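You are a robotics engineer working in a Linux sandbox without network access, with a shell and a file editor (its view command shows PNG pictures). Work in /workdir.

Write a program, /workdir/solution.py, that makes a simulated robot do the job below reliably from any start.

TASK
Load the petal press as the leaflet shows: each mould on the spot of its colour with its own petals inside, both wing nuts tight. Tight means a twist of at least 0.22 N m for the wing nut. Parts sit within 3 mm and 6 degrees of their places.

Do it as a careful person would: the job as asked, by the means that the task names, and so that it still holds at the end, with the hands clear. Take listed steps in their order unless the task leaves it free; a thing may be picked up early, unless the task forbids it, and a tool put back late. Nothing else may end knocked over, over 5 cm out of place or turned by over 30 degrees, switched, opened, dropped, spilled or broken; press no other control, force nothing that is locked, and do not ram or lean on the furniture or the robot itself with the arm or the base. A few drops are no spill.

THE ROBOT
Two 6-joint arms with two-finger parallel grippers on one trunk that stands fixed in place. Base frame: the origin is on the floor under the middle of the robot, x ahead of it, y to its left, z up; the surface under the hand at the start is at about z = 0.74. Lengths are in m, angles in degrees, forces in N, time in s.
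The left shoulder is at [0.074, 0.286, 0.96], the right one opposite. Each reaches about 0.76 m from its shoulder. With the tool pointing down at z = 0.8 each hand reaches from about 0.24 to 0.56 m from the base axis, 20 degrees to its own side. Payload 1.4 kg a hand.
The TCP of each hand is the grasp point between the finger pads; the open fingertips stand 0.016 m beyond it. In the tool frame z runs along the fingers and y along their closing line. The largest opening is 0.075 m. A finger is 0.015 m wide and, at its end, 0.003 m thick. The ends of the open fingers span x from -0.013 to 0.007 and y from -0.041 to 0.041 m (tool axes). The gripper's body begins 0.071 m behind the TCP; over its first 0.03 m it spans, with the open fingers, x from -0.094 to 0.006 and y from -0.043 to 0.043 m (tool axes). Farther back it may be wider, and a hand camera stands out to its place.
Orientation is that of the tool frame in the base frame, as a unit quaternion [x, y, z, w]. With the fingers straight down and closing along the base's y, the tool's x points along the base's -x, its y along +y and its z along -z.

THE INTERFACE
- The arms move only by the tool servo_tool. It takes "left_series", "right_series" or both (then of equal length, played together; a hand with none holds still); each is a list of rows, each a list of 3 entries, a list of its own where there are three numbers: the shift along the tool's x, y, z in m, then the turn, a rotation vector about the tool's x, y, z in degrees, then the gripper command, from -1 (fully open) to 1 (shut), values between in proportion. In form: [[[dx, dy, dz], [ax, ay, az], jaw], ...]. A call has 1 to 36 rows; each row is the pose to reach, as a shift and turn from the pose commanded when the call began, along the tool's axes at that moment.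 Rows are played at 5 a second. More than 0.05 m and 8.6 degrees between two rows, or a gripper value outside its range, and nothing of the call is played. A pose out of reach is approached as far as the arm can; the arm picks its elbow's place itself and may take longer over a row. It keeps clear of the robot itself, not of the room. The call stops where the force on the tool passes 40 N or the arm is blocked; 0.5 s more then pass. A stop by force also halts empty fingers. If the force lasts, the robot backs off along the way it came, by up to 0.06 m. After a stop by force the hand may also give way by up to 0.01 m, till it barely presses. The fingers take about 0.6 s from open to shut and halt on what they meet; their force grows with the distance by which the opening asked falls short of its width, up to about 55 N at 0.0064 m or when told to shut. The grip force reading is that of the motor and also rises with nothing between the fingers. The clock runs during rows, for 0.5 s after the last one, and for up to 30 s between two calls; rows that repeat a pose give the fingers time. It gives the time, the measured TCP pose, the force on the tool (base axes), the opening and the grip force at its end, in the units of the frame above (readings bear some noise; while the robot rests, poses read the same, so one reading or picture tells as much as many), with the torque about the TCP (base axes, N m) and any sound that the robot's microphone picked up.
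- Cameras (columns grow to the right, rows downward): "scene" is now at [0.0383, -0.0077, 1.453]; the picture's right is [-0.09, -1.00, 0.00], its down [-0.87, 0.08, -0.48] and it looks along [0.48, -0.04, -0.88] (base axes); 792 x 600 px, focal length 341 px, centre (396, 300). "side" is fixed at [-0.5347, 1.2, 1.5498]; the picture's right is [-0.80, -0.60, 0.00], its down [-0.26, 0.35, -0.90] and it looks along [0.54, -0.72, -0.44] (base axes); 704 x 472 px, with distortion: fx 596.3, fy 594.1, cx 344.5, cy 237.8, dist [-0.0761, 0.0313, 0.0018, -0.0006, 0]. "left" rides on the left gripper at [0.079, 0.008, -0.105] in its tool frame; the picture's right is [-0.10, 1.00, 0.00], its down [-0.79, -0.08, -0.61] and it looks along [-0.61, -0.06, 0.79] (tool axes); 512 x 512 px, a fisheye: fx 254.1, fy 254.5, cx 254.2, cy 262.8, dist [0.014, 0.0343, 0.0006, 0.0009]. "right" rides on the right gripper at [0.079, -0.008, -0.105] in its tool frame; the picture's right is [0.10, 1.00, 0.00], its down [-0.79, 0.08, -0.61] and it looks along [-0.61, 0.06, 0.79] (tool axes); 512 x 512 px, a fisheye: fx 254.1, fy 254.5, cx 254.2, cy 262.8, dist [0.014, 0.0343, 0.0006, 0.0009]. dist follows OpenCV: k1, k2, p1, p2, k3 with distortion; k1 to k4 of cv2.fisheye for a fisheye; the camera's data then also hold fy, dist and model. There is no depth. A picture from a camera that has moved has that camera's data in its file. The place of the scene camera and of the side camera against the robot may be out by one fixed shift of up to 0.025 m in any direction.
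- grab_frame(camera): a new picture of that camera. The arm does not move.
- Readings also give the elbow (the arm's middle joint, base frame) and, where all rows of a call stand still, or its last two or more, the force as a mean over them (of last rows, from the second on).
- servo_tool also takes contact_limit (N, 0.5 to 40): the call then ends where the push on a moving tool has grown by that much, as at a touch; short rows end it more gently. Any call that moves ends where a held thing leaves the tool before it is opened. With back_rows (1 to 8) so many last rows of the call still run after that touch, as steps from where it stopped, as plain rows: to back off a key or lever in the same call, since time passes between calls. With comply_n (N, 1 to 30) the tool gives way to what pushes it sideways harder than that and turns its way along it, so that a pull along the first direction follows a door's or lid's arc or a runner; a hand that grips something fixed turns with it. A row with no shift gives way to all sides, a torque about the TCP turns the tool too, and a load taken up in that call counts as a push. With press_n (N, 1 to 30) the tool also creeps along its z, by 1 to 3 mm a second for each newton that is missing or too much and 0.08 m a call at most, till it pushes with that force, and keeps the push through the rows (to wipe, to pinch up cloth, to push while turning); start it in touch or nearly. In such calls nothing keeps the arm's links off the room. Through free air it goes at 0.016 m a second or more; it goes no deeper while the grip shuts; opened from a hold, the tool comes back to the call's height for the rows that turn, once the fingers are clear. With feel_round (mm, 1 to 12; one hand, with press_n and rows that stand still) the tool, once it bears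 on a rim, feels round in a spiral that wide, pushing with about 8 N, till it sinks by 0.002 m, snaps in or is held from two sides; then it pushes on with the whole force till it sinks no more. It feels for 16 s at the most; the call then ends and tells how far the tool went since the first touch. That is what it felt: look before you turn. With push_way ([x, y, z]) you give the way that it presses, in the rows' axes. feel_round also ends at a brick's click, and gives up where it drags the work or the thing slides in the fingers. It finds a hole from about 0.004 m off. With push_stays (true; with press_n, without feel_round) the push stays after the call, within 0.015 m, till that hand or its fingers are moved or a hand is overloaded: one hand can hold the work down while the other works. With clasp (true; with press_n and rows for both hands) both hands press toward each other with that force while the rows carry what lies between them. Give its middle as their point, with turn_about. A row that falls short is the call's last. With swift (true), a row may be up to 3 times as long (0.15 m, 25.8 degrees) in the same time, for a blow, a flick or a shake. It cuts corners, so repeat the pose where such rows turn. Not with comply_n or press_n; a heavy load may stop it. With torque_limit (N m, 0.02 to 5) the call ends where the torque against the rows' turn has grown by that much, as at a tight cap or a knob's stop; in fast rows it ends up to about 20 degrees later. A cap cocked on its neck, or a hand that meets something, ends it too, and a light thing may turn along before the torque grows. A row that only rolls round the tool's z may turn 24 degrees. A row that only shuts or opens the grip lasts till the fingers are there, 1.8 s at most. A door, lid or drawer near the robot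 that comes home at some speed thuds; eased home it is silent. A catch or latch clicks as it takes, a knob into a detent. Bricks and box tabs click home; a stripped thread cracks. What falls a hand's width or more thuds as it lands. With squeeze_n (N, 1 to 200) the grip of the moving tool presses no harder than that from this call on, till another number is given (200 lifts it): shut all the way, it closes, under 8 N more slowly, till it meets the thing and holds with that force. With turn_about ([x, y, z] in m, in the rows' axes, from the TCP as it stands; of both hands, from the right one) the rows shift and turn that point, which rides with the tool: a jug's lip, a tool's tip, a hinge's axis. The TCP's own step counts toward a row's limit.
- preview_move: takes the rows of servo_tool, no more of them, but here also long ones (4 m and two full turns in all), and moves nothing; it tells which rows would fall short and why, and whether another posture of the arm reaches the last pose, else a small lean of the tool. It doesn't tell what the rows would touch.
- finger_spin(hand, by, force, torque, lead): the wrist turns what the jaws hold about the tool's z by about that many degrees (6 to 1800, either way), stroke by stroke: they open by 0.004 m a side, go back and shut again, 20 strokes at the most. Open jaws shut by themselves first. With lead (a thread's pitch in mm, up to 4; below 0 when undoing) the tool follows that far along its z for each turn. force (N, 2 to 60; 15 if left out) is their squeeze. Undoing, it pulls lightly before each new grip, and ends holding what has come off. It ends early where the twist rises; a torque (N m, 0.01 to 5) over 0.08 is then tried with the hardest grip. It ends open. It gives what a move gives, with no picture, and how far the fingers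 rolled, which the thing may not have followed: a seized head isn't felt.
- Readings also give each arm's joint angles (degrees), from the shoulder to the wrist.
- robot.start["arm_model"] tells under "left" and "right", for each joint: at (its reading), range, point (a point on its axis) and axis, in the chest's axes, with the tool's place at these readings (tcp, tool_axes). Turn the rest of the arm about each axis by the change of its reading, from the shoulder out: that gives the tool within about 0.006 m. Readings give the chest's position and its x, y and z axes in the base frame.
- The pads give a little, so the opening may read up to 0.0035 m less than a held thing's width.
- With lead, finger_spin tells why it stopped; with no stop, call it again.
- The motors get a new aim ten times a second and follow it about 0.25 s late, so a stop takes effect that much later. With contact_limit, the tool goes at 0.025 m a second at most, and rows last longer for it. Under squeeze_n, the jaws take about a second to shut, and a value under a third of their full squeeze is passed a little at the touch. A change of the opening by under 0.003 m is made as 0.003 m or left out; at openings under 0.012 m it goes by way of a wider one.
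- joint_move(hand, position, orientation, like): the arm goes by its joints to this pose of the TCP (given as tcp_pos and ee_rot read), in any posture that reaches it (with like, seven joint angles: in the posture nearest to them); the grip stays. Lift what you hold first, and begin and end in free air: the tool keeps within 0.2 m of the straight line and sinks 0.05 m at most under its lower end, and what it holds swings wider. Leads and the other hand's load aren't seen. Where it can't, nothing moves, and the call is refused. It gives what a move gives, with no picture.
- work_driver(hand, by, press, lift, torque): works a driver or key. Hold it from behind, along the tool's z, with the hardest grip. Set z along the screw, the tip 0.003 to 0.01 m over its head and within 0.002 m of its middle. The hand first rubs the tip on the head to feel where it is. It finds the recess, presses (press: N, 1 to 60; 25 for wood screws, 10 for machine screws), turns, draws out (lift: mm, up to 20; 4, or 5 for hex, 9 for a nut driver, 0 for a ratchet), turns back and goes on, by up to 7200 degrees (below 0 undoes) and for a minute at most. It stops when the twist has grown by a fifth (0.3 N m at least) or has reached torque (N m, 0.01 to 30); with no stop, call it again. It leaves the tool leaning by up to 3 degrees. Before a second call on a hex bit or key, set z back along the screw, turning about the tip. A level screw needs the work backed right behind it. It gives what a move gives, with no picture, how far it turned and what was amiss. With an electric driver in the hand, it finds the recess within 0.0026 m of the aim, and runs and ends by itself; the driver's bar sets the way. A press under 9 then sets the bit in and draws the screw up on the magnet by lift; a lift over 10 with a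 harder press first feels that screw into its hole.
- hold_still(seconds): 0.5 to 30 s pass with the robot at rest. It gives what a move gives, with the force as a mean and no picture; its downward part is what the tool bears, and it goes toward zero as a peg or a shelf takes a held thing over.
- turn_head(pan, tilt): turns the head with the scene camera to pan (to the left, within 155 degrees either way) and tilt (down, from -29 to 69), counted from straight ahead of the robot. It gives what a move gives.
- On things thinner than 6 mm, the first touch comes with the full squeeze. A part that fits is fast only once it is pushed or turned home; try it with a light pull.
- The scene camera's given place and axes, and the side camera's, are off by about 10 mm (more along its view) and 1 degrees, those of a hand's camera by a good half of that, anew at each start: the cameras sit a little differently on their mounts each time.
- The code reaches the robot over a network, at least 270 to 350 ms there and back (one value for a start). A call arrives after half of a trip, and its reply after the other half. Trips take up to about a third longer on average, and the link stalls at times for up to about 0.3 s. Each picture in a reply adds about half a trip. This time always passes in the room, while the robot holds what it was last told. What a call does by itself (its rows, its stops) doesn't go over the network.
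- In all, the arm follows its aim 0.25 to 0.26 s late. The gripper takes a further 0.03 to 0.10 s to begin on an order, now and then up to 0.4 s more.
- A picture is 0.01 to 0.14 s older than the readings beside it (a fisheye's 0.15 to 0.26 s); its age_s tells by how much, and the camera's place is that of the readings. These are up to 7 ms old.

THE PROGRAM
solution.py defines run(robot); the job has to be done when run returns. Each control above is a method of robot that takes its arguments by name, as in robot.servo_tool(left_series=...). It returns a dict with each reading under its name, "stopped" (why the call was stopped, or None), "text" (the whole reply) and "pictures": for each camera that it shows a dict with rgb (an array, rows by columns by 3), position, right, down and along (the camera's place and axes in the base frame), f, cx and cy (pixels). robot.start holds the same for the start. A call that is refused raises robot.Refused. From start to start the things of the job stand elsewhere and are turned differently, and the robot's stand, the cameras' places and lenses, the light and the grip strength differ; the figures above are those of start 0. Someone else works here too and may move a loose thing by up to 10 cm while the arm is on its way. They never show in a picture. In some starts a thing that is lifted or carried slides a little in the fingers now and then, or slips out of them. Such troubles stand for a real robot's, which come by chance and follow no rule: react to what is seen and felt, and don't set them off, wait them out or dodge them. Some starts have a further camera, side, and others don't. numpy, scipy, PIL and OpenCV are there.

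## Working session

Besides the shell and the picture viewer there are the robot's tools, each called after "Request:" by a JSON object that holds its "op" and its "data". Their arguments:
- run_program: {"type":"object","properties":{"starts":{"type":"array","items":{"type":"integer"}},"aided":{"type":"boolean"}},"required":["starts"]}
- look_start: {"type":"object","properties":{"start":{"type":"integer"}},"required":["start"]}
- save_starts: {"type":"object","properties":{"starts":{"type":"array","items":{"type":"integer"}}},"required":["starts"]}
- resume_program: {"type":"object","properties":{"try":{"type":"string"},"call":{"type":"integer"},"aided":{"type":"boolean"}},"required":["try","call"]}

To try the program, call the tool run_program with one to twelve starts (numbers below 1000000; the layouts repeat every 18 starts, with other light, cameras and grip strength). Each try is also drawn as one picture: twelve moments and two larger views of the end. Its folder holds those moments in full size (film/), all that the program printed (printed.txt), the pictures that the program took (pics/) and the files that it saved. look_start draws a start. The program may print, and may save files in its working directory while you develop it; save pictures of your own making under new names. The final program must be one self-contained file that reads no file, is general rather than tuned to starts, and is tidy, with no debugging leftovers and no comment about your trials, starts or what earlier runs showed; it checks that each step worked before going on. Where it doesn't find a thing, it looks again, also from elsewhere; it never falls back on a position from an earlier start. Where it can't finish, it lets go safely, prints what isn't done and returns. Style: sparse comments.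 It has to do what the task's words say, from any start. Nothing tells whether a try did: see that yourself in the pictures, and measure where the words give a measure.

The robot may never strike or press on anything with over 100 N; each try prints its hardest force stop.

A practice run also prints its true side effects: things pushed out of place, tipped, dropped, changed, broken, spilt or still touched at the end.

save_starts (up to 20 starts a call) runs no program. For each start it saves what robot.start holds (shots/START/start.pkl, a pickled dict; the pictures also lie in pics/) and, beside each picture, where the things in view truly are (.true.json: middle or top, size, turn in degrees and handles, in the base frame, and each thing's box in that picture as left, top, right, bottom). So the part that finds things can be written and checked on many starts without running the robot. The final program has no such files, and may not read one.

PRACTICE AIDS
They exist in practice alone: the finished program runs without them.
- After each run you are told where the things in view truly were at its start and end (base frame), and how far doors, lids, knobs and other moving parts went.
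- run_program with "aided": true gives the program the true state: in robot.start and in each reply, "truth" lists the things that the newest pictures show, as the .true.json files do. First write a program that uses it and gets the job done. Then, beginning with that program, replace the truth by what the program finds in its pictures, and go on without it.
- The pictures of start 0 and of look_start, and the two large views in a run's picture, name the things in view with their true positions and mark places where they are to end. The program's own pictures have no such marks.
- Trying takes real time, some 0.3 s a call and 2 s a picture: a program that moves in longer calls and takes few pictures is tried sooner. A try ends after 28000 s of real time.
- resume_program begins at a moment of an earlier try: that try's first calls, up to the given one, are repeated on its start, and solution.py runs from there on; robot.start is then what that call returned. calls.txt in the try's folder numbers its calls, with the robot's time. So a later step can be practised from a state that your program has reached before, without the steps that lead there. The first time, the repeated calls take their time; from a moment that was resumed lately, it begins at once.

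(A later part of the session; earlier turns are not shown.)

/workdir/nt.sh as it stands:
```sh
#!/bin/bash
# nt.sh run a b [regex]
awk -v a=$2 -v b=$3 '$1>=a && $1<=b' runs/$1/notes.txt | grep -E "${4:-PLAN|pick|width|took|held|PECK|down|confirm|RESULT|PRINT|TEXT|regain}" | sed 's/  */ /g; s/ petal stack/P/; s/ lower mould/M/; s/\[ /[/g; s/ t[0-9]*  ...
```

```bash
cd /workdir && cat src/view.py src/find.py
```

```text
def shade(normal):
    return 0.62 + 0.38 * np.clip(normal[:, 2:], -0.3, 1)


def hue(colour):
    c = np.log(np.asarray(colour, np.float32) + 8)
    return c[..., 0] - c[..., 1], c[..., 1] - c[..., 2], c[..., 0] * 0.4 + c[..., 1] * 0.6


def likeness(colour, paint):
    """Whether colours could be these paints in any light, from 0 to 1; shadows are warmer."""
    seen, wanted = hue(colour), hue(COLOURS[paint])
    slack = np.where(SHINY[paint] | (paint == PAINT["hole"]), 9, 0.24 + 0.2 * np.hypot(*wanted[:2])).astype(np.float32)
    off = (np.square(seen[0] - wanted[0] - 0.03) + np.square(seen[1] - wanted[1] - 0.05)) / slack ** 2
    return 1 / (1 + off * off * off)


def sample(image, uv):
    flat_uv = np.ascontiguousarray(uv, np.float32).reshape(len(uv), -1, 2)
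    out = cv2.remap(image, flat_uv, None, cv2.INTER_LINEAR, borderMode=cv2.BORDER_REPLICATE)
    return out.reshape(uv.shape[:-1] + image.shape[2:])


def cast(eye, points, things):
    """First solid on each ray from the eye: its range as a share of the point's, its paint and its normal."""
    d = points - eye
    n = len(d)
    reach, paint, normal = np.full(n, np.inf), np.full(n, PAINT["wood"]), np.tile(UP, (n, 1))
    centres = np.concatenate([apply(T, s.centres) for s, T in things]) - eye
    radii = np.concatenate([s.radii for s, _ in things])
    along = unit(d) @ centres.T
    ray, solid = np.nonzero(((centres ** 2).sum(1) - along ** 2 < radii ** 2) & (along > -radii))
    if not len(ray):
        return reach, paint, normal
    N = np.concatenate([s.planes[..., :3] @ T[:3, :3].T for s, T in things]).astype(np.float32)
    height = np.concatenate([s.planes @ np.r_[apply(inv(T), eye), 1] for s, T in things]).astype(np.float32)
    rate = (N[solid] @ d[ray, :, None].astype(np.float32))[..., 0] + np.float32(1e-12)
    t = -height[solid] / rate
    enter = np.where(rate < 0, t, 0)
    face, first = enter.argmax(1), enter.max(1)
    hits = np.nonzero((first > 0) & (first < np.where(rate > 0, t, np.inf).min(1)))[0]
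    hits = hits[np.argsort(-first[hits])]
    reach[ray[hits]] = first[hits]
    paint[ray[hits]] = np.concatenate([s.paints for s, _ in things])[solid[hits]]
    normal[ray[hits]] = N[solid[hits], face[hits]]
    return reach, paint, normal


class Edges:
    """Visible edge samples: owner, place and direction on the owner, and a filter matched to the colour step."""

    def __init__(self, **fields):
        self.__dict__.update(fields)

    def __len__(self):
        return len(self.owner)

    def __getitem__(self, keep):
        return Edges(**{k: v[keep] for k, v in self.__dict__.items()})


class View:
    DIMMEST = 0.4
    SWELL = 8.0

    def __init__(self, picture):
        self.lens = Lens(picture)
        self.pose = camera_pose(picture)
        self.image = cv2.GaussianBlur(picture["rgb"].astype(np.float32), (0, 0), 0.6)
        self.balance()

    def balance(self):
        """Scales the colours so that the table top has its standard colour."""
        w, h = self.lens.size
        uv = np.stack(np.meshgrid(np.arange(4, w, 6), np.arange(4, h, 6)), -1).reshape(-1, 2)
        c = self.image[uv[:, 1], uv[:, 0]] + 1
        P = self.on_plane(uv, TABLE)
        rg, gb = np.log(c[:, 0] / c[:, 1]), np.log(c[:, 1] / c[:, 2])
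        wood = (c[:, 0] > 80) & (rg > 0.04) & (rg < 0.4) & (gb > 0.18) & (gb < 0.75)
        wood &= (abs(P[:, 0] - 0.45) < 0.25) & (abs(P[:, 1]) < 0.8)
        if wood.sum() > 30:
            self.image *= COLOURS[PAINT["wood"]] / np.median(c[wood], 0)

    def pixels(self, P):
        return self.lens.project(apply(inv(self.pose), P))

    def on_plane(self, uv, z):
        d = self.lens.rays(uv) @ self.pose[:3, :3].T
        return self.pose[:3, 3] + d * (z - self.pose[2, 3]) / np.minimum(d[..., 2:], -1e-3)

    def edges(self, things, others=(), spacing=4.0):
        eye = self.pose[:3, 3]
        parts = []
        for i, (shape, T) in enumerate(things):
            rows = shape.rows
            sight = apply(inv(T), eye) - rows[:, :3]
            scale = self.lens.f[0] / norm(sight)
            sight = unit(sight)
            one, two = (rows[:, 6:9] * sight).sum(1) > 0, (rows[:, 12:15] * sight).sum(1) > 0
            across = np.cross(rows[:, 3:6], sight)
            dense = shape.STEP * scale * norm(across) / spacing
            keep = np.where(rows[:, 20] > 0, one ^ two, one | two) & (shape.rank < dense)
            rows, one, two = rows[keep], one[keep], two[keep]
            across = unit(across[keep]) * scale[keep, None]
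            rows[~one, 6:20] = rows[~one][:, [*range(12, 18), *range(6, 12), 19, 18]]
            width, width2 = (rows[:, 9:12] * across).sum(1), (rows[:, 15:18] * across).sum(1)
            both = one & two
            thin = np.where(both, np.minimum(abs(width), abs(width2)), abs(width)) < 2.5
            thin &= rows[:, 20] == 0
            D = rows[:, 3:6] * np.sign(width)[:, None]
            N1, N2 = rows[:, 6:9] @ T[:3, :3].T, rows[:, 12:15] @ T[:3, :3].T
            part = np.c_[np.full(len(rows), i), rows[:, :3], D, apply(T, rows[:, :3]), N1, N2, rows[:, 18:20],
                         both, thin]
            parts.append(part[~(both & thin)])
        A = np.concatenate(parts)
        A = A[self.lens.shows(self.pixels(A[:, 7:10])) & (A[:, 9] > TABLE - 3 * MM)]
        P, N1, N2, both = A[:, 7:10], A[:, 10:13], A[:, 13:16], A[:, 18] > 0
        reach, behind, normal = cast(eye, P + 0.3 * MM * unit(N1 + N2), [*things, *others])
        inner, outer = A[:, 16].astype(int), np.where(both, A[:, 17], behind).astype(int)
        a, b = COLOURS[inner] * shade(N1), COLOURS[outer] * shade(np.where(both[:, None], N2, normal))
        spread = 900 * np.eye(3) + 0.04 * (a[:, :, None] * a[:, None] + b[:, :, None] * b[:, None])
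        match = np.linalg.solve(spread, (b - a)[..., None])[..., 0]
        match /= np.maximum((match * (b - a)).sum(1), 1e-9)[:, None]
        shiny = SHINY[inner] | SHINY[outer]
        foot = ~both & (N2[:, 2] < -0.7) & ((P[:, 2] < TABLE + 2 * MM) | (reach < 1.02))
        weight = np.where(A[:, 19] > 0, 0.4, 1) * np.where(foot, 0.4, 1) * np.where(inner == outer, 0.6, 1)
        light, dark = a.sum(1) ** 2, b.sum(1) ** 2
        found = Edges(glare=0.25 * (light - dark) / (light + dark) * ~shiny,
                      owner=A[:, 0].astype(int), P=A[:, 1:4], D=A[:, 4:7], match=match.astype(np.float32),
                      shiny=shiny, weight=weight, inner=inner, outer=outer, level=(a + b).sum(1).astype(np.float32))
        return found[(reach > 1) & (shiny | (norm(b - a) > 25))]

    def place(self, edges, poses):
        """World points, pixels, image normals, and the shift along each normal per unit of world shift."""
        T = np.asarray(poses)[edges.owner]
        P = np.einsum("nij,nj->ni", T[:, :3, :3], edges.P) + T[:, :3, 3]
        uv, J = self.lens.slopes(apply(inv(self.pose), P))
        J = J @ self.pose[:3, :3].T
        t = unit(np.einsum("nij,nj->ni", J, np.einsum("nij,nj->ni", T[:, :3, :3], edges.D)))
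        return P, uv, np.c_[t[:, 1], -t[:, 0]], J

    def response(self, edges, uv, normal, span):
        """How much the picture looks like each expected step, every half pixel along its normal."""
        s = np.arange(-span - 2, span + 1.01, 0.5)
        c = sample(self.image, uv[:, None] + s[None, :, None] * normal[:, None])
        own, c = likeness(c[:, :-6], edges.inner[:, None]), c[:, 2:]
        step = c[:, 4:] - c[:, :-4]
        r = 1.5 * (step @ edges.match[:, :, None])[..., 0]
        r[edges.shiny] = norm(step[edges.shiny]) / 70
        return s[4:-2], r / np.clip((c[:, 4:] + c[:, :-4]).sum(-1) / edges.level[:, None], self.DIMMEST, 1), own

    def peaks(self, edges, uv, normal, span, count=4):
        s, r, own = self.response(edges, uv, normal, span)
        a, b, c = r[:, :-4], r[:, 2:-2], r[:, 4:]
        top = (b > r[:, 1:-3]) & (b >= r[:, 3:-1]) & (b > 0.2)
        where = s[2:-2] + np.clip(0.5 * (a - c) / np.minimum(a - 2 * b + c, -1e-6), -0.5, 0.5)
        where -= edges.glare[:, None]
        strength = np.where(top, np.minimum(b, 0.8) / 0.8 * own[:, 2:-2], 0)
        best = np.argsort(-strength * (1 - 0.3 * abs(where) / span), 1)[:, :count]
        return np.take_along_axis(where, best, 1), np.take_along_axis(strength, best, 1)

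    def contrast(self, edges, uv, normal, gap=1.8):
        """How well each sample fits at pixels uv (trials x samples x 2), from 0 to 1."""
        a, b = sample(self.image, uv - gap * normal), sample(self.image, uv + gap * normal)
        r = np.einsum("hnc,nc->hn", b - a, edges.match)
        r[:, edges.shiny] = norm((b - a)[:, edges.shiny]) / 70
        r /= np.clip(np.einsum("hnc->hn", a + b) / edges.level, self.DIMMEST, 1)
        return np.clip(r, 0, 0.8) / 0.8 * (likeness(a, edges.inner) if self.lens.k is not None else 1)

    def sweep(self, edges, poses, about, trials, gap=1.8):
        """Mean fit for each small trial twist of the things about a point."""
        P, uv, normal, J = self.place(edges, poses)
        G = np.concatenate([J, np.cross((P - about)[:, None], J)], 2).astype(np.float32)
        moved = uv.astype(np.float32) + (trials.astype(np.float32) @ G.reshape(-1, 6).T).reshape(len(trials), -1, 2)
        return self.contrast(edges, moved, normal.astype(np.float32), gap) @ edges.weight / edges.weight.sum()

    def fit(self, edges, model, links, info, x, windows=(3, 2, 1.4, 1, 0.8, 0.7)):
        """Robust edge fit. model(x) gives the camera's and the things' poses, links their twists per unit of x.
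        Each outline may swell or shrink a little, as blur and glare make it do."""
        for stage in (windows[:3], windows[3:]):
            self.pose, poses = model(x)
            P, uv, normal, J = self.place(edges, poses)
            where, strength = self.peaks(edges, uv, normal, 2 * stage[0] + 1)
            g = np.einsum("ni,nij->nj", normal, J)
            G = np.c_[g, np.cross(P - self.pose[:3, 3], g)]
            groups = []
            for i in np.unique(edges.owner):
                B = links[i + 1].copy()
                B[:3] += np.cross(B[3:].T, self.pose[:3, 3] - poses[i][:3, 3]).T
                groups.append((edges.owner == i, B - links[0]))
            moved, outline = np.zeros(len(edges)), edges.inner != edges.outer
            for window in stage:
                like = strength * np.exp(-0.5 * ((where - moved[:, None]) / window) ** 2)
                total = like.sum(1) + 1e-9
                target = (like * where).sum(1) / total
                w = edges.weight * total / (total + 0.25) / max(window, 0.8) ** 2
                H, b = info.copy(), -info @ x
                swell = w * outline / (np.bincount(edges.owner, w * outline)[edges.owner] + self.SWELL)
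                for m, B in groups:
                    GW = G[m].T * w[m]
                    GW -= np.outer(GW @ outline[m], swell[m])
                    H += B.T @ (GW @ G[m]) @ B
                    b += B.T @ (GW @ target[m])
                step = np.linalg.solve(H, b)
                for m, B in groups:
                    moved[m] = G[m] @ (B @ step)
                    moved[m] += outline[m] * np.clip(swell[m] @ (target - moved)[m], -0.6, 0.6)
            x = x + step
        self.pose = model(x)[0]
        return x, H, (strength * (abs(where - moved[:, None]) < 1.0)).max(1) > 0.35


def grid(*axes):
    return np.stack(np.meshgrid(*axes, indexing="ij"), -1).reshape(-1, len(axes))


def span(limit, step):
    n = int(math.ceil(limit / step - 0.3))
    return np.arange(-n, n + 1) * step


# ---------------------------------------------------------------- finding parts anywhere on the table

CELL = 2 * MM
CORNER = np.array([0.12, -0.78])
CELLS = (350, 730)
LEAST = {"petal": 0.44, "sleeve": 0.65, "washer": 0.62, "nut": 0.65}
Found = namedtuple("Found", "score pose")


def likeliest(matches):
    return max(matches, key=lambda found: found.score, default=Found(0.0, None))


def resting(shape, tilt):
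    """A part turned by a rotation vector, with its middle over the origin and its lowest point level with it."""
    T = pose(rot(tilt))
    return shifted(T, -np.r_[apply(T, shape.middle)[:2], apply(T, shape.corners)[:, 2].min()])


def tumbles(body):
    """The tilts in which a part may come to rest after a fall, as rotation vectors in its own axes."""
    propped = [(0, 0), *circle(18, n=8), *circle(36, n=8), *circle(77, n=4)]
    flipped = [(180, 0), *circle(154, n=8)]
    tilts = {"lower": propped + flipped, "lid": propped + flipped, "petal": propped + list(circle(55, n=8)),
             "sleeve": [(0, 0), (90, 0)], "washer": [(0, 0), (20, 0), (40, 0), (60, 0)],
             "bar": grid((-25, 0, 25), (-6, -3, 0, 3, 6)), "nut": [(0, 0), (90, 0), (120, 0), *circle(20, n=4)]}
    rolled = [(89, 15, -15), (89, -15, 15)] * (body.kind == "nut")
    return np.radians([*at(tilts[body.kind], 0), *rolled])


def cell_of(P):
    index = np.clip(np.rint((P[..., :2] - CORNER) / CELL).astype(int), 0, np.array(CELLS) - 1)
    return index[..., 0], index[..., 1]


def disc(radius):
    return cv2.getStructuringElement(cv2.MORPH_ELLIPSE, (2 * round(radius / CELL) + 1,) * 2)


def opened(mask, radius):
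    return cv2.morphologyEx(mask.astype(np.uint8), cv2.MORPH_OPEN, disc(radius)) > 0


def distance_from(mask):
    return cv2.distanceTransform((~mask).astype(np.uint8), cv2.DIST_L2, 5) * CELL


def solids(bodies):
    return [(b.shape, b.pose()) for b in bodies if b.known]


def in_view(view, shape, T, others):
    """The share of a part that is in the picture and not behind other things."""
    P = apply(T, shape.rows[::5, :3])
    free = view.lens.shows(view.pixels(P))
    if others:
        free &= cast(view.pose[:3, 3], P, others)[0] > 0.998
    return free.mean()


def probes(body):
    """Groups of (points on the part in mm, paint, weight) that tell it from its surroundings; the first is central."""
    centre, paint = np.zeros((1, 2)), body.paint
    rim = np.r_[MOULD, (MOULD + np.roll(MOULD, 1, 0)) / 2]
    if body.kind == "base":
        spots = [(centre + (PITCH * (k - 1.5), 0), colour, 0.2) for k, colour in enumerate(PAIRS)]
        return [(centre, paint, 0.0), (grid((-136, -110, -50, 0, 50, 110, 136), (-35, 35)), paint, 1), *spots]
    if body.kind == "bar":
        return [(centre + (STUD, 0), "hole", 0.5), (centre - (STUD, 0), "hole", 0.5),
                (grid((-136, -110, -70, -25, 25, 70, 110, 136), (-8, 8)), "wood", 1)]
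    if body.kind == "lid":
        return [(centre, paint, -0.3), (rim * 0.75, paint, 1), (rim * 1.4, paint, -0.7), (centre, PAIRS[paint], 0.3)]
    if body.kind == "lower":
        return [(centre, paint, 0.1), (rim * 0.75, paint, 1), (rim * 1.4, paint, -0.7),
                (circle(4, 0, 3, 4), PAIRS[paint], -1)]
    if body.kind == "petal":
        return [(centre, paint, 0.1), (PETALS[paint] * 0.8, paint, 1), (PETALS[paint] * 1.5, paint, -0.7)]
    inside, outside = {"sleeve": (5, 27), "washer": (8, 19), "nut": (6, 27)}[body.kind]
    return [(centre, paint, 0.0), (circle(inside, n=8), paint, 1), (circle(outside, n=12), paint, -1),
            (circle(outside, n=12), "wood", 0.3)]


class Top:
    """A picture laid flat at some height over the table."""

    def __init__(self, view, level=TABLE + 12 * MM):
        self.view, self.level, self.eye, self.maps = view, level, view.pose[:3, 3].copy(), {}
        P = at(grid(*map(np.arange, CELLS)) * CELL + CORNER, self.level).reshape(*CELLS, 3)
        uv = view.lens.project(apply(inv(view.pose), P).astype(np.float32))
        self.points, self.shown = P, view.lens.shows(uv)
        self.hue = hue(sample(view.image, uv))

    def like(self, paint):
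        if paint not in self.maps:
            light = self.hue[2]
            if paint == "hole":
                ring = disc(10 * MM) - np.pad(disc(8 * MM), 1)
                value = cv2.dilate(np.clip((cv2.erode(light, ring) - light) / 0.7, 0, 1), disc(6 * MM))
            elif paint == "black":
                value = np.clip((math.log(105) - light) / 0.3, 0, 1) * (1 - self.like("brass") * (light > math.log(70)))
            else:
                wanted, wood = hue(PAINTS[paint]), hue(PAINTS["wood"])
                apart = math.hypot(wanted[0] - wood[0], wanted[1] - wood[1])
                off = np.hypot(self.hue[0] - wanted[0], self.hue[1] - wanted[1]) / max(0.16, 0.45 * apart)
                dim = (light - wanted[2]) / (0.75 if paint == "brass" else 0.55)
                value = 1 / (1 + np.square(np.square(off)) + np.square(np.square(dim)))
            self.maps[paint] = (value * self.shown).astype(np.float32)
        return self.maps[paint]

    def moved(self, P, z):
        """Points slid along their lines of sight to a height."""
        return self.eye + (P - self.eye) * (z - self.eye[2]) / (P[..., 2:] - self.eye[2])

    def covered(self, things):
        mask = np.zeros(CELLS, np.uint8)
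        for shape, T in things:
            for _, corners, _ in shape.solids:
                P = apply(T, corners)
                if P[:, 2].max() < self.eye[2] - 0.01:
                    outline = np.stack(cell_of(self.moved(P, self.level))[::-1], -1)
                    cv2.fillConvexPoly(mask, cv2.convexHull(outline.astype(np.int32)), 1)
        return mask > 0

    def guesses(self, body, area, count):
        groups = probes(body)
        first = cv2.blur(self.like(groups[0][1]), ({"bar": 11, "lid": 19}.get(body.kind, 7),) * 2) * area
        if body.kind == "bar":
            first *= first >= cv2.dilate(first, disc(10 * MM))
        else:
            first[1::2] = first[:, 1::2] = 0
        seeds = np.argwhere(first > 0.25)
        turns = {"base": 120, "bar": 360, "lid": 12, "lower": 12, "petal": 24}.get(body.kind, 1)
        yaws = np.arange(turns) * 2 * math.pi / turns
        R = rot_axis(2, yaws)[:, :2, :2]
        pad = 140
        flat_seeds = (seeds + pad) @ (CELLS[1] + 2 * pad, 1)
        score = np.zeros((len(seeds), turns), np.float32)
        for points, paint, weight in groups:
            like = np.pad(self.like(paint), pad).ravel()
            for p in (points - groups[0][0]) * MM / CELL:
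                offset = np.rint(R @ p).astype(int) @ (CELLS[1] + 2 * pad, 1)
                score += weight / len(points) * like[flat_seeds[:, None] + offset]
        found = []
        while len(found) < count and score.size and score.max() > 0.25:
            i, k = np.unravel_index(score.argmax(), score.shape)
            xy = seeds[i] * CELL + CORNER - R[k] @ groups[0][0][0] * MM
            found.append((score[i, k] / sum(max(g[2], 0) for g in groups), np.r_[xy, self.level], yaws[k]))
            score[norm(seeds - seeds[i]) * CELL < 24 * MM] = 0
        return [f for f in found if f[0] > found[0][0] - 0.3]

    def floors(self, P, others, ground):
        reach = cast(self.eye, P[None], others)[0][0] if others else np.inf
        under = self.eye[2] + (P - self.eye)[2] * reach
        return [ground] + [under] * (TABLE < float(under) < TABLE + 0.07)

    def rated(self, body, found, colour, others):
        shown = min(1, in_view(self.view, body.shape, found.pose, others) + 0.15)
        return Found((0.7 * found.score + 0.3 * colour) * shown, found.pose)

    def find(self, body, area, others, ground):
        """Matches of a part that lies level, on the ground or on other things."""
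        for colour, P, yaw in self.guesses(body, area, 4):
            for floor in self.floors(P, others, ground):
                x, y, _ = self.moved(P, floor + HEIGHT[body.kind] * MM * (0.5 if body.kind == "sleeve" else 0.8))
                yield self.rated(body, best_turn(self.view, body, flat(x, y, floor, yaw), others), colour, others)

    def find_fallen(self, body, area, others):
        """Matches of a part that is propped up, on its side or upside down."""
        shape, turns = body.shape, 1 if body.kind == "bar" else 8
        for colour, P, yaw in self.guesses(body, area, 2):
            rough = []
            for floor, k, tilt in product(self.floors(P, others, TABLE), range(turns), tumbles(body)):
                T = flat(0, 0, floor, yaw + k * math.pi / 4) @ resting(shape, tilt)
                middle = apply(T, shape.middle)
                T = shifted(T, self.moved(P, middle[2]) - middle)
                rough.append(snap(self.view, shape, T, others, 9 * MM, 2.8 * turns * DEG))
            for _, T in sorted(rough, key=lambda found: -found.score)[:8]:
                score, T = snap_freely(self.view, shape, T, others)
                yield self.rated(body, Found(score - 0.06 * min(tilt_of(T), 1), T), (colour + score) / 2, others)


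def snap(view, shape, T, others, reach, swing):
    """Slides a part and turns it about the vertical until its edges meet the picture's."""
    pixel = norm(view.pose[:3, 3] - T[:3, 3]) / view.lens.f[0]
    score = 0.0
    for step in (max(1.6 * pixel, reach / 4), 0.6 * pixel):
        edges = view.edges([(shape, T)], others, np.clip(shape.radius / pixel / 9, 1, 10))
        if len(edges) < 10:
            return Found(0.0, T)
        turn, middle = max(step / shape.radius, swing / 4), apply(T, shape.middle)
        trials = grid(span(reach, step), span(reach, step), [0], [0], [0], span(swing, turn))
        fits = view.sweep(edges, [T], middle, trials, max(1.2, 0.9 * step / pixel))
        score, x = fits.max(), trials[fits.argmax()]
        T = shifted(turned(T, middle, x[5]), x[:3])
        reach, swing = min(reach, step), min(swing, turn)
    return Found(score, T)


def snap_freely(view, shape, T, others):
    """Also lets the part rise and tilt; the score is the share of its edges that the picture confirms."""
    eye, info = view.pose, np.diag(World.NOISE / sigmas(4, 4, 10, 10) ** 2)
    for widest in (5, 3):
        edges = view.edges([(shape, T)], others, 3)
        if len(edges) < 10:
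            return Found(0.0, T)
        links, windows = [np.zeros((6, 6)), np.kron(np.eye(2), T[:3, :3])], widest * 0.76 ** np.arange(6)
        x, _, good = view.fit(edges, lambda x: (eye, [T @ twist(x)]), links, info, np.zeros(6), windows)
        T = T @ twist(x)
    return Found(np.average(good, weights=edges.weight), T)


def best_turn(view, body, T, others):
    turns, swing = {"base": (1, 3), "bar": (1, 1.5), "lid": (8, 22), "lower": (8, 22), "petal": (6, 25),
                    "nut": (6, 15)}.get(body.kind, (1, 0))
    period, reach = math.pi if body.kind == "nut" else 2 * math.pi, 7 * MM * (body.seat is None)
    return likeliest(snap(view, body.shape, T @ flat(0, 0, 0, period * k / turns), others, reach, swing * DEG)
                     for k in range(turns))
```

View /workdir/a.png

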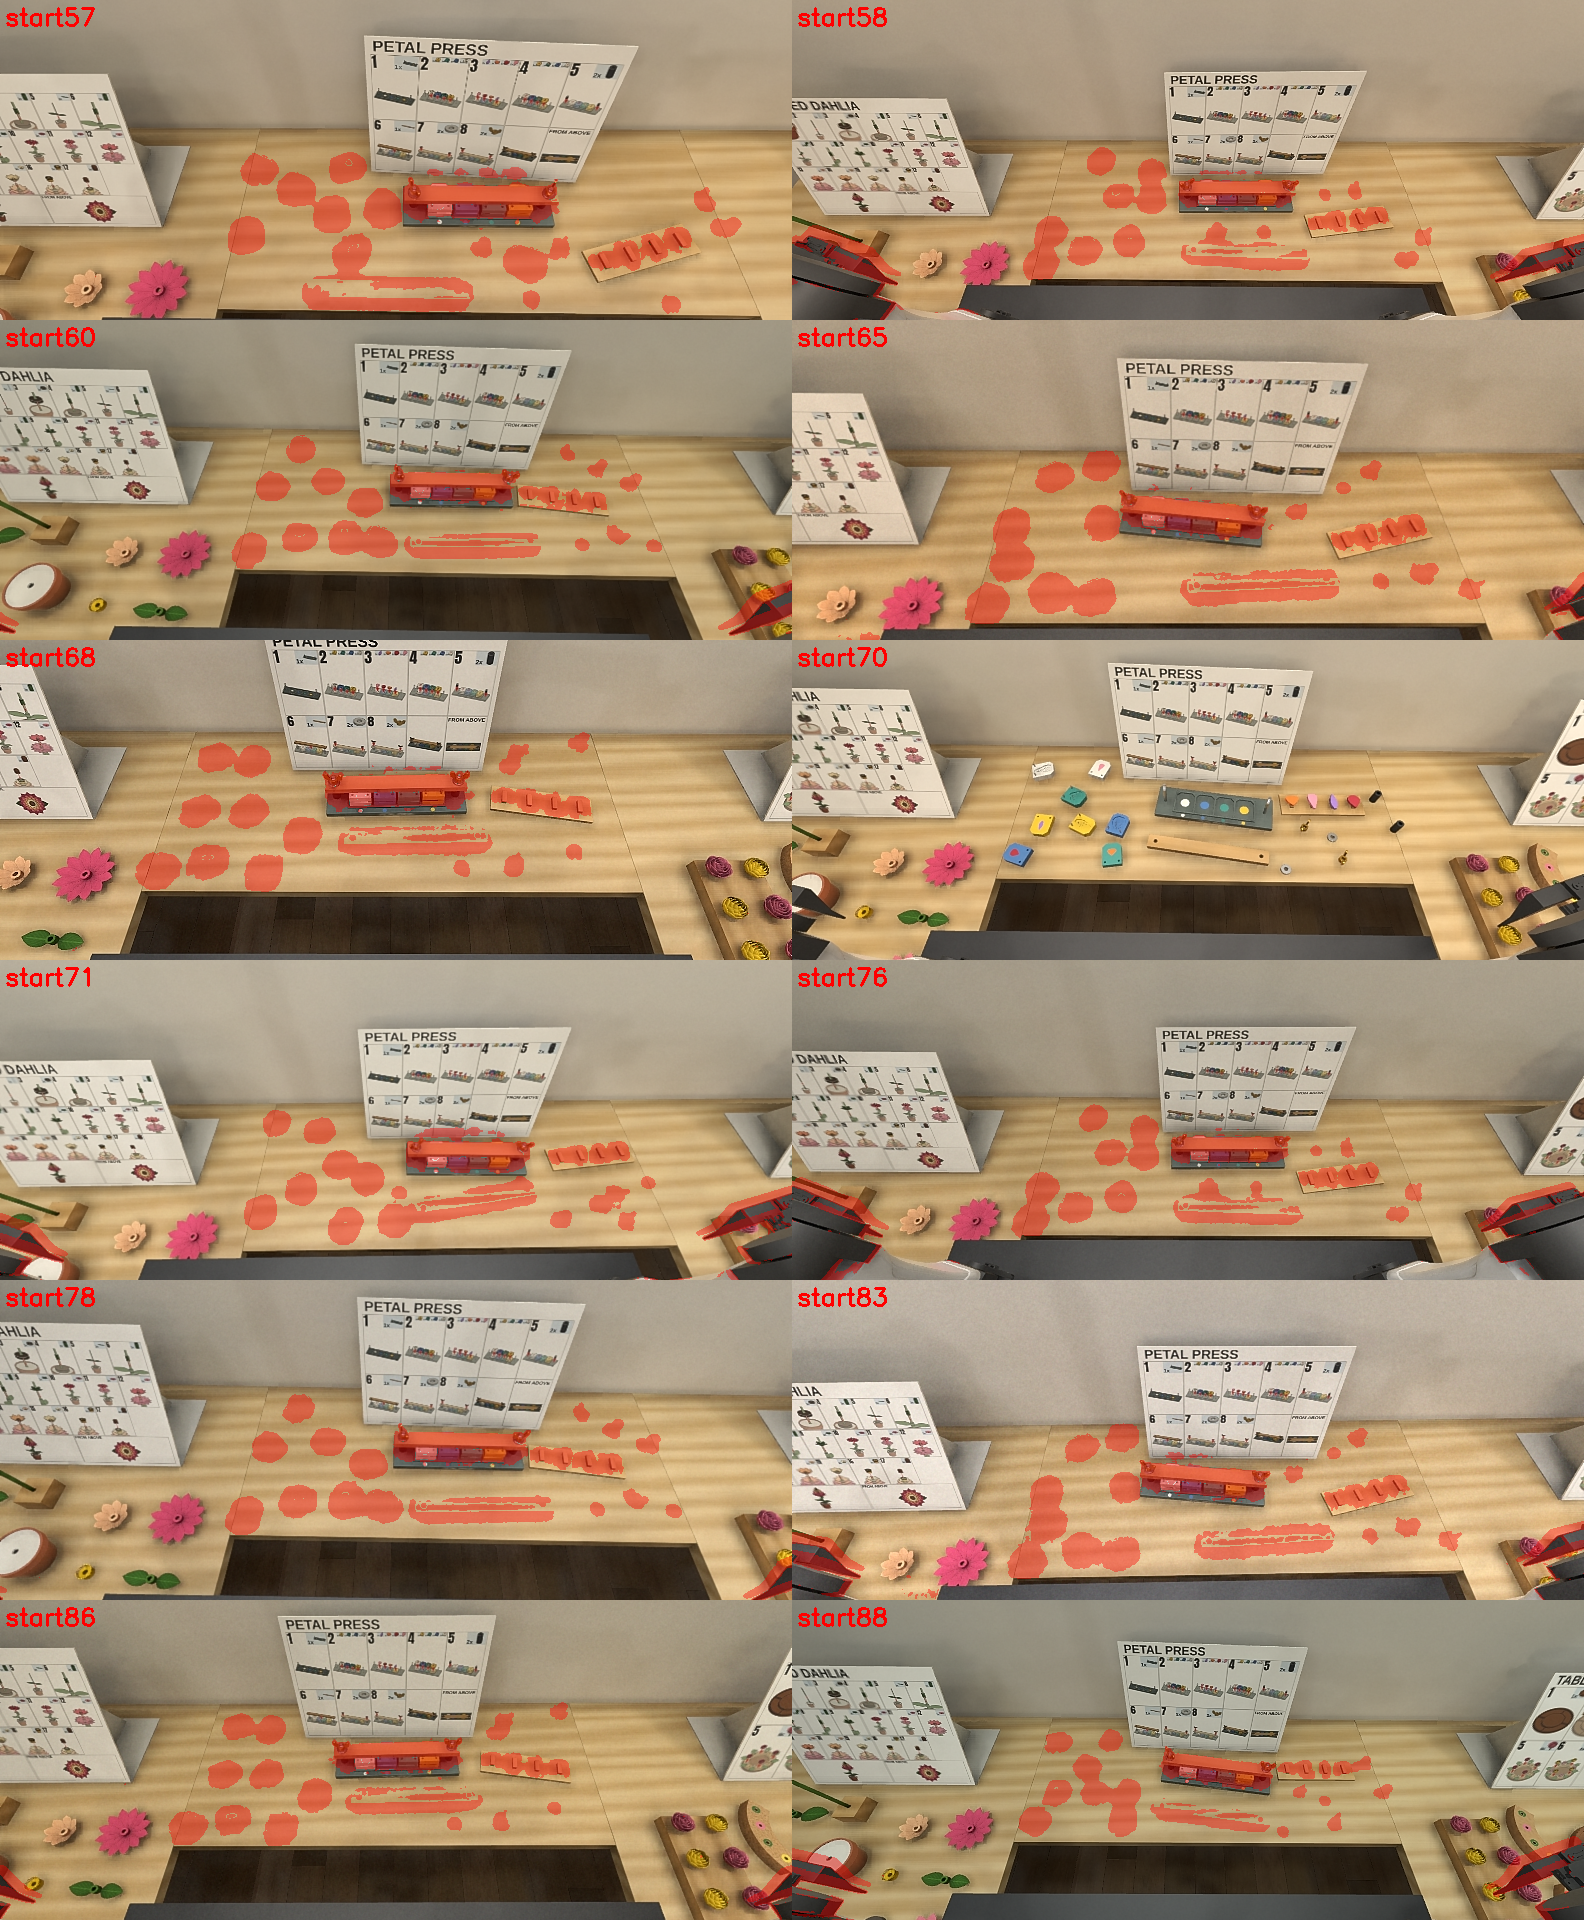

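```bash
cd /workdir && cat src/bench.py; grep -n "PRINT" runs/019_start70/notes.txt runs/019_start78/notes.txt runs/019_start58/notes.txt runs/019_start76/notes.txt runs/019_start68/notes.txt runs/019_start86/notes.txt | cut -c1-150
```

```text
# ---------------------------------------------------------------- looking

class Bench:
    LEAFLET_SLOPE = 0.25

    def __init__(self, robot):
        self.robot, self.world = robot, World()
        self.arms = [Arm(self.world, robot, name) for name in ("left", "right")]
        self.arms[1].other, self.arms[0].other = self.arms
        self.head = Body(self.world, "head camera")
        self.parts = []
        self.base = self.add("base", "base", base_shape(), "slate")
        self.lids = [self.add(c + " lid", "lid", lid_shape(c), c) for c in PAIRS]
        self.lowers = [self.add(c + " lower mould", "lower", lower_shape(c), c) for c in PAIRS]
        self.bar = self.add("clamp bar", "bar", bar_shape(), "beech")
        self.petals = [self.add(c + " petal stack", "petal", petal_shape(c), c) for c in PAIRS.values()]
        self.sleeves, self.washers, self.nuts = (
            [self.add("%s %d" % (kind, i), kind, shape, paint) for i in (1, 2)] for kind, shape, paint in (
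                ("sleeve", ring_shape(8.85, HEIGHT["sleeve"], "black", 4.55).done(), "black"),
                ("washer", ring_shape(11.6, HEIGHT["washer"], "steel").done(), "steel"),
                ("nut", nut_shape(), "brass")))
        self.board = Body(self.world, "petal board", "board", board_shape())
        self.table = self.whole_table = self.from_edge = self.from_tall = self.wall = self.mapped = None
        self.changed = False

    def add(self, name, kind, shape, paint):
        self.parts.append(Body(self.world, name, kind, shape, paint))
        return self.parts[-1]

    def picture(self, camera):
        return View(self.robot.grab_frame(camera=camera)["pictures"][camera])

    # ------------------------------------------------------------ the table

    def map_table(self, top):
        _, label, stats, _ = cv2.connectedComponentsWithStats(opened(top.like("wood") > 0.6, 4 * MM).astype(np.uint8))
        wood = label == 1 + stats[1:, cv2.CC_STAT_AREA].argmax()
        table = distance_from(distance_from(wood | top.covered(solids([self.base]))) > 0.065) > 0.063
        across = top.points[0, :, 1] - self.base.pose()[1, 3]
        self.table = table & (abs(across) < 0.59)
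        ends = np.where(wood, top.points[..., 0], 0).max(0)
        back, slope = min((np.percentile((ends - s * across)[abs(across) < 0.6], 85), s) for s in span(0.2, 0.005))
        self.wall = np.array([-1, slope, 0, back - slope * self.base.pose()[1, 3]])

    def map_clutter(self, top):
        """Finds what is not bare table, and the feet of the leaflets that stand on it."""
        clutter = (top.like("wood") < 0.5) & (distance_from(top.covered(solids([*self.parts, self.board]))) > 6 * MM)
        self.from_edge = distance_from(opened(clutter, 4 * MM))
        pale = (top.hue[2] > math.log(110)) & (top.hue[0] < 0.2) & (top.hue[1] < 0.3)
        ahead = top.points[..., 0] > self.base.pose()[0, 3] - 0.1
        foot = (~np.maximum.accumulate(opened(clutter & pale, 8 * MM) & ahead)).sum(0)
        foot = maximum_filter1d(minimum_filter1d(foot, 25), 25)
        flank = minimum_filter1d(maximum_filter1d(abs(np.roll(foot, 3) - np.roll(foot, -3)), 21), 23) > 5
        tall = (np.arange(CELLS[0])[:, None] >= foot) & ~flank
        self.from_tall = distance_from(tall) - np.cumsum(tall, 0) * CELL
        self.whole_table = np.maximum.accumulate(self.table) & ~tall & (top.points @ self.wall[:3] + self.wall[3] > 0)

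    def on_map(self, P):
        """Where these points would be if the head camera had truly been where its first picture said."""
        P = apply(self.mapped @ inv(self.head.pose()), P * (1, 1, 0) + TABLE * UP) - self.mapped[:3, 3]
        return self.mapped[:3, 3] + P * (TABLE - self.mapped[2, 3]) / P[..., 2:]

    def from_leaflets(self, P):
        mapped = self.on_map(P)
        mapped[..., 0] += 3 * MM - self.LEAFLET_SLOPE * (P[..., 2] - TABLE)
        return self.from_tall[cell_of(mapped)]

    def behind_leaflet(self, view, body):
        return self.from_leaflets(np.linspace(view.pose[:3, 3], body.pose()[:3, 3], 40)[8:]).min() < 5 * MM

    def place_board(self):
        stacks = [(b.pose(), x) for b, x in zip(self.petals, (-26, 78, -78, 26)) if b.known]
        if len(stacks) > 1:
            way, centre = np.polyfit([x * MM for _, x in stacks], [T[:2, 3] for T, _ in stacks], 1)
            self.board.put(flat(*centre, TABLE, math.atan2(way[1], way[0])), sigmas(1.5, 0.05, 0.05, 1))

    def doubt_head(self):
        """All that the head has found shares the error of the head camera's place."""
        eye, own = self.head.pose()[:3, 3], self.head.link()[:, self.head.at]
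        F = np.zeros((len(self.world.P), 6))
        F[self.head.at] = np.eye(6)
        for b in (*self.parts, self.board):
            if b.known:
                T = b.pose()
                shift, sight = lever(own, eye, T[:3, 3])[:3], T[:3, 3] - eye
                F[b.at[:3]] = T[:3, :3].T @ (shift - np.outer(sight / sight[2], shift[2]))
                F[b.at[5]] = own[5]
        self.world.P += F * sigmas(14, 18, 0.9, 0.9) ** 2 @ F.T
        self.mapped = self.head.pose()

    # ------------------------------------------------------------ finding parts

    def seek(self, top, body, least, screens=()):
        """Searches the free table and on top of things near the part's last place; failing that, it has fallen."""
        others = [b for b in self.parts if b is not body and b.parent is not body]
        things = solids(others) + [(shape, node.pose()) for shape, node in screens]
        near = norm(top.points - top.moved(body.pose()[:3, 3], top.level)) < (0.06 if body.seat is None else 0)
        area = (near | ~top.covered(things)) & ~top.covered(solids(b for b in others if b.shape is body.shape))
        table = self.whole_table if screens else self.table
        if body is not self.base:
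            area &= table
        racked = top.covered(solids([self.board])) | (body.kind == "petal" and not self.board.known)
        floors = {TABLE: area & ~racked, TABLE + (PEDESTAL if body.kind == "petal" else BOARD) * MM: area & racked}
        score, T = likeliest(f for z, part in floors.items() for f in top.find(body, part, things, z))
        note("seek", body.name, round(score, 2), None if T is None else show(T))
        if score < (0.88 if screens else least) and self.mapped is not None and not body.known:
            area = table & ~top.covered(solids(b for b in others if b.paint == body.paint))
            free = likeliest(top.find_fallen(body, area, things))
            note("seek fallen", body.name, round(free.score, 2), None if free.pose is None else show(free.pose))
            if free.score > max(score + 0.03, 0.64):
                confirms = score > least and tilt_of(free.pose) < 7 * DEG and norm((free.pose - T)[:3, 3]) < 7 * MM
                score, T = free.score, T if confirms else free.pose
        if score < least:
            return False
        loose = 0.05 if T[2, 3] in floors else 3
        body.put(T, sigmas(2.5, loose, 1.6 * loose, body.yaw_doubt(3.5)))
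        body.sure, body.seen = body.fallen(), 0
        return True

    def explore(self):
        """Maps the table and the kit from the head's first picture."""
        view = self.picture("scene")
        top, ground = Top(view), Top(view, TABLE)
        if not self.seek(top, self.base, 0.55):
            return False
        self.head.put(view.pose, sigmas(0.01, 0.01, 0.001, 0.001))
        self.map_table(ground)
        for b in self.parts[1:]:
            self.seek(top, b, LEAST.get(b.kind, 0.55))
        self.track(view, self.head)
        self.place_board()
        self.map_clutter(ground)
        self.doubt_head()
        return True

    def survey(self):
        """Looks with the head for all that is lost or has moved; the arms have to be out of the way."""
        view = self.picture("scene")
        self.track(view, self.head)
        top, self.changed = Top(view), False
        for b in self.parts[1:]:
            if b.missed() and (b.parent is None or (b.seen >= 30 and b.support < 0.15)):
                b.forget()
        if self.base.support < 0.6 and self.seek(top, self.base, 0.45):
            self.track(view, self.head)
        for b in sorted(self.parts[1:], key=lambda b: b.known):
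            if not b.known or b.missed():
                self.seek(top, b, 0.72 if b.known else LEAST.get(b.kind, 0.55))

    # ------------------------------------------------------------ following parts

    def track(self, view, camera, fingers=(), screens=(), held=None):
        """Updates the world from one picture and tells whether the picture agreed with it."""
        eye = camera.pose()[:3, 3]
        for b in self.parts:
            b.seen = 0
        scale = {b: view.lens.f[0] / norm(b.pose()[:3, 3] - eye) for b in self.parts if b.known}
        bodies = [b for b in scale if camera is self.head or scale[b] > 550]
        fixed = [b for b in bodies if b is not held]
        match = Match(self.world, view, camera, bodies, screens)
        if fingers:
            match.search(fingers, 3)
        if fixed:
            match.search(fixed, 8)
            match.fit([*fixed, *fingers], 7, (4, 3, 2.5, 2, 1.6, 1.3))
        for b in bodies:
            doubt = np.sqrt(self.world.P[b.at, b.at]) * np.repeat((1, b.shape.radius), 3)
            view.pose, hand = camera.pose(match.x), [(shape, node.pose(match.x)) for shape, node in screens]
            if not b.sure and scale[b] > 900 and in_view(view, b.shape, b.pose(match.x), hand) > 0.9:
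                others = [(o.shape, o.pose(match.x)) for o in bodies if o is not b]
                fit, T = best_turn(view, b, b.pose(match.x), others + hand)
                if fit > 0.55:
                    b.local = b.local @ twist(match.x[b.at]) @ inv(b.pose(match.x)) @ T @ inv(twist(match.x[b.at]))
                    b.sure = scale[b] > 1300
            elif doubt.max() * scale[b] > 1:
                match.search([b], 3, rounds=3)
        agreed = match.fit([*bodies, *fingers], 2 if self.mapped is None else 4)
        if any(b.missed() for b in bodies):
            agreed = match.fit([b for b in (*bodies, *fingers) if not b.missed()])
        note("track", camera.name, round(agreed, 2), "missed:", [(b.name, int(b.seen), round(float(b.support), 2)) for b in bodies if b.missed()])
        self.world.absorb(match.x, match.P)
        view.pose = camera.pose()
        for b in fixed:
            if b.seat is None:
                self.world.loosen(b.at, sigmas(0.08, 0.005, 0.005, 0.003 / b.shape.radius))
        return agreed > 0.5

    def follow(self, view, arm):
        return self.track(view, arm.camera, [] if arm.holding else arm.fingers, arm.screens, arm.holding)

    def look(self, arm, wanted=None):
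        """Takes a picture with a hand, and notes what has been moved."""
        view = self.picture(arm.name)
        self.follow(view, arm)
        if self.base.seen > 150 and self.base.support < 0.5:
            self.world.loosen(self.base.at, sigmas(5, 0, 0, 3))
            self.follow(view, arm)
        gone = [b for b in self.parts if b is not arm.holding
                and (b.missed() if b is wanted else b.gone() and not self.behind_leaflet(view, b))]
        for b in gone:
            if b.seat is None and b is not self.base:
                b.forget()
        if not all(b.known for b in self.parts):
            top = Top(view)
            gone = set(gone) - {b for b in self.parts if not b.known and self.seek(top, b, 0.66, arm.screens)}
        self.changed |= bool(gone)
        return view

    def confirm(self, view, arm, body, T, sigma, least):
        """Takes a part as lying at T on the press if the picture supports that well enough."""
        before = body.local, body.parent, body.known, self.world.P.copy()
        body.put(T, sigma, self.base)
        match = Match(self.world, view, arm.camera, [b for b in self.parts if b.known], arm.screens)
        match.search([body], 3)
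        match.fit([body], 3)
        note("confirm", body.name, body.support, least, match.x[body.at] / sigma)
        if body.support > least and norm(match.x[body.at] / sigma) < 6:
            self.world.absorb(match.x, match.P)
            body.sure = True
            return True
        body.local, body.parent, body.known, self.world.P = before
        return False
runs/019_start70/notes.txt:269:287 t815 PRINT pink petal stack is not seated
runs/019_start70/notes.txt:282:303 t880 PRINT the grip on pink petal stack failed
runs/019_start70/notes.txt:291:316 t930 PRINT the grip on pink petal stack failed
runs/019_start70/notes.txt:302:332 t985 PRINT the grip on pink petal stack failed
runs/019_start70/notes.txt:376:409 t1202 PRINT blue lid is not as it was
runs/019_start78/notes.txt:83:80 t237 PRINT white lower mould is not as it was
runs/019_start78/notes.txt:635:696 t1853 PRINT the fingers do not get round nut 2
runs/019_start78/notes.txt:678:748 t1988 PRINT the fingers do not get round nut 2
runs/019_start78/notes.txt:876:974 t2648 PRINT The press is loaded and tight.
runs/019_start58/notes.txt:105:99 t283 PRINT blue lower mould is not seated
runs/019_start58/notes.txt:544:578 t1629 PRINT nut 2 is not as it was
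runs/019_start58/notes.txt:774:836 t2460 PRINT The press is loaded and tight.
runs/019_start76/notes.txt:100:89 t269 PRINT blue lower mould is not seated
runs/019_start76/notes.txt:375:393 t1112 PRINT teal lid is not as it was
runs/019_start76/notes.txt:426:453 t1301 PRINT the left arm stopped in row 5 (left hand): the held thing left the tool; the commanded pose is now the 
runs/019_start76/notes.txt:453:486 t1400 PRINT the right arm stopped in row 5 (right hand): the held thing left the tool; the commanded pose is now th
runs/019_start76/notes.txt:846:915 t2719 PRINT The press is loaded and tight.
runs/019_start68/notes.txt:173:181 t494 PRINT purple petal stack does not go in
runs/019_start68/notes.txt:425:457 t1231 PRINT the right arm stopped in row 6 (right hand): the held thing left the tool; the commanded pose is now th
runs/019_start68/notes.txt:443:476 t1276 PRINT the right arm stopped in row 10 (right hand): the held thing left the tool; the commanded pose is now t
runs/019_start68/notes.txt:897:996 t2744 PRINT The press is loaded and tight.
runs/019_start86/notes.txt:178:169 t577 PRINT yellow lower mould is not as it was
runs/019_start86/notes.txt:375:374 t1106 PRINT pink petal stack does not go in
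runs/019_start86/notes.txt:927:987 t2883 PRINT The press is loaded and tight.
```

```bash
cd /workdir && ./nt.sh 019_start70 270 345 'PLAN|pick|took|PECK|RESULT|PRINT|seek|TEXT|INSPECT|width|nudged' 170; echo; ./nt.sh 019_start70 400 420 'PLAN|pick|took|PECK|RESULT|PRINT|seek|TEXT|track' 170
```

```text
273 PECK pinkP 1 slid [-0.9 1.2 4. ] [0.5 0.3 -0.3] [14.6 0.5 13.5]
279 INSPECT pinkP 0.74 0.97 [-1.1 1.8 2. ] [5.2 2.9 0.6]
282 nudged [0 1] [-0.1 1.5 -0.7]
287 seek pinkP 0.76 (484.1 -13.2 31.9 y-91.6 t0.0)
287 seek fallen pinkP 0.87 (480.7 -12.5 36.2 y-91.9 t8.9)
287 INSPECT pinkP 0.43 0.19 [2.6 -10.2 8.3] [-4.4 -7.8 6.4]
287 PRINT pinkP is not seated
290 PLAN pinkP left 22 24.0 3.9 True (484.9 -12.5 32.0 y-93.7 t0.1) (491.1 -11.5 27.7 y-98.6 t0.1)
299 seek pinkP 0.57 (481.0 -12.6 32.0 y-90.0 t0.0)
299 seek fallen pinkP 0.81 (481.1 -12.2 33.6 y-92.0 t7.2)
299 pick pinkP off [4.9 1.7 1.9] [3.1 6.4 -2.6] support 0.39
302 pick pinkP off [-0.7 0.6 1. ] [-1.5 -1.9 0.4] support 0.79
303 width 0.0 24.0 29.5
303 PRINT the grip on pinkP failed
306 PLAN pinkP right 22 24.0 6.0 True (482.1 -12.3 34.6 y-88.1 t6.9) (491.0 -11.5 27.7 y-98.5 t0.2)
315 pick pinkP off [1.6 0.8 0.2] [0.5 -0.5 -0.4] support 0.69
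316 width 0.0 24.0 44.7
316 PRINT the grip on pinkP failed
319 PLAN pinkP left 22 24.0 6.2 True (482.7 -13.3 33.6 y-88.0 t6.8) (490.9 -11.4 27.6 y-98.6 t0.2)
328 pick pinkP off [2. 0.7 1.4] [-0.2 0.1 -0.4] support 0.71
331 pick pinkP off [1.2 1. 1.2] [-0.3 0.2 0. ] support 0.76
332 width 0.0 24.0 28.0
332 PRINT the grip on pinkP failed
335 PLAN pinkP left 22 42.0 6.5 True (483.6 -13.4 33.1 y-83.6 t6.9) (490.7 -11.4 27.6 y-98.6 t0.2)
341 pick pinkP off [2. -1.2 2.1] [0.1 0. -0.5] support 0.71
344 pick pinkP off [2.3 -1.4 1. ] [0.3 0.2 -0.4] support 0.79
345 width 41.5 42.0 7.0

401 track right camera 0.85 missed: []
403 track right camera 0.9 missed: []
403 PLAN blue lid left 22 44.0 4.0 True (354.5 377.5 0.0 y-19.5 t0.0) (483.0 -59.9 34.8 y-98.7 t0.2)
409 track left camera 0.92 missed: [('blue lid', 115, 0.0)]
409 seek blue lid 0.73 (381.0 438.3 0.0 y-9.6 t0.0)
409 seek fallen blue lid 0.94 (381.0 438.2 13.8 y167.5 t178.3)
409 PRINT blue lid is not as it was
411 track left camera 0.96 missed: []
411 PLAN white lid left 48 44.0 10.8 True (603.9 218.1 -0.0 y-111.4 t0.1) (490.6 -10.9 34.6 y-98.7 t0.2)
415 track left camera 0.88 missed: []
418 track left camera 0.6 missed: [('white lid', 103, 0.36)]
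418 seek white lid 0.22 (571.5 168.0 0.0 y-152.5 t0.0)
```

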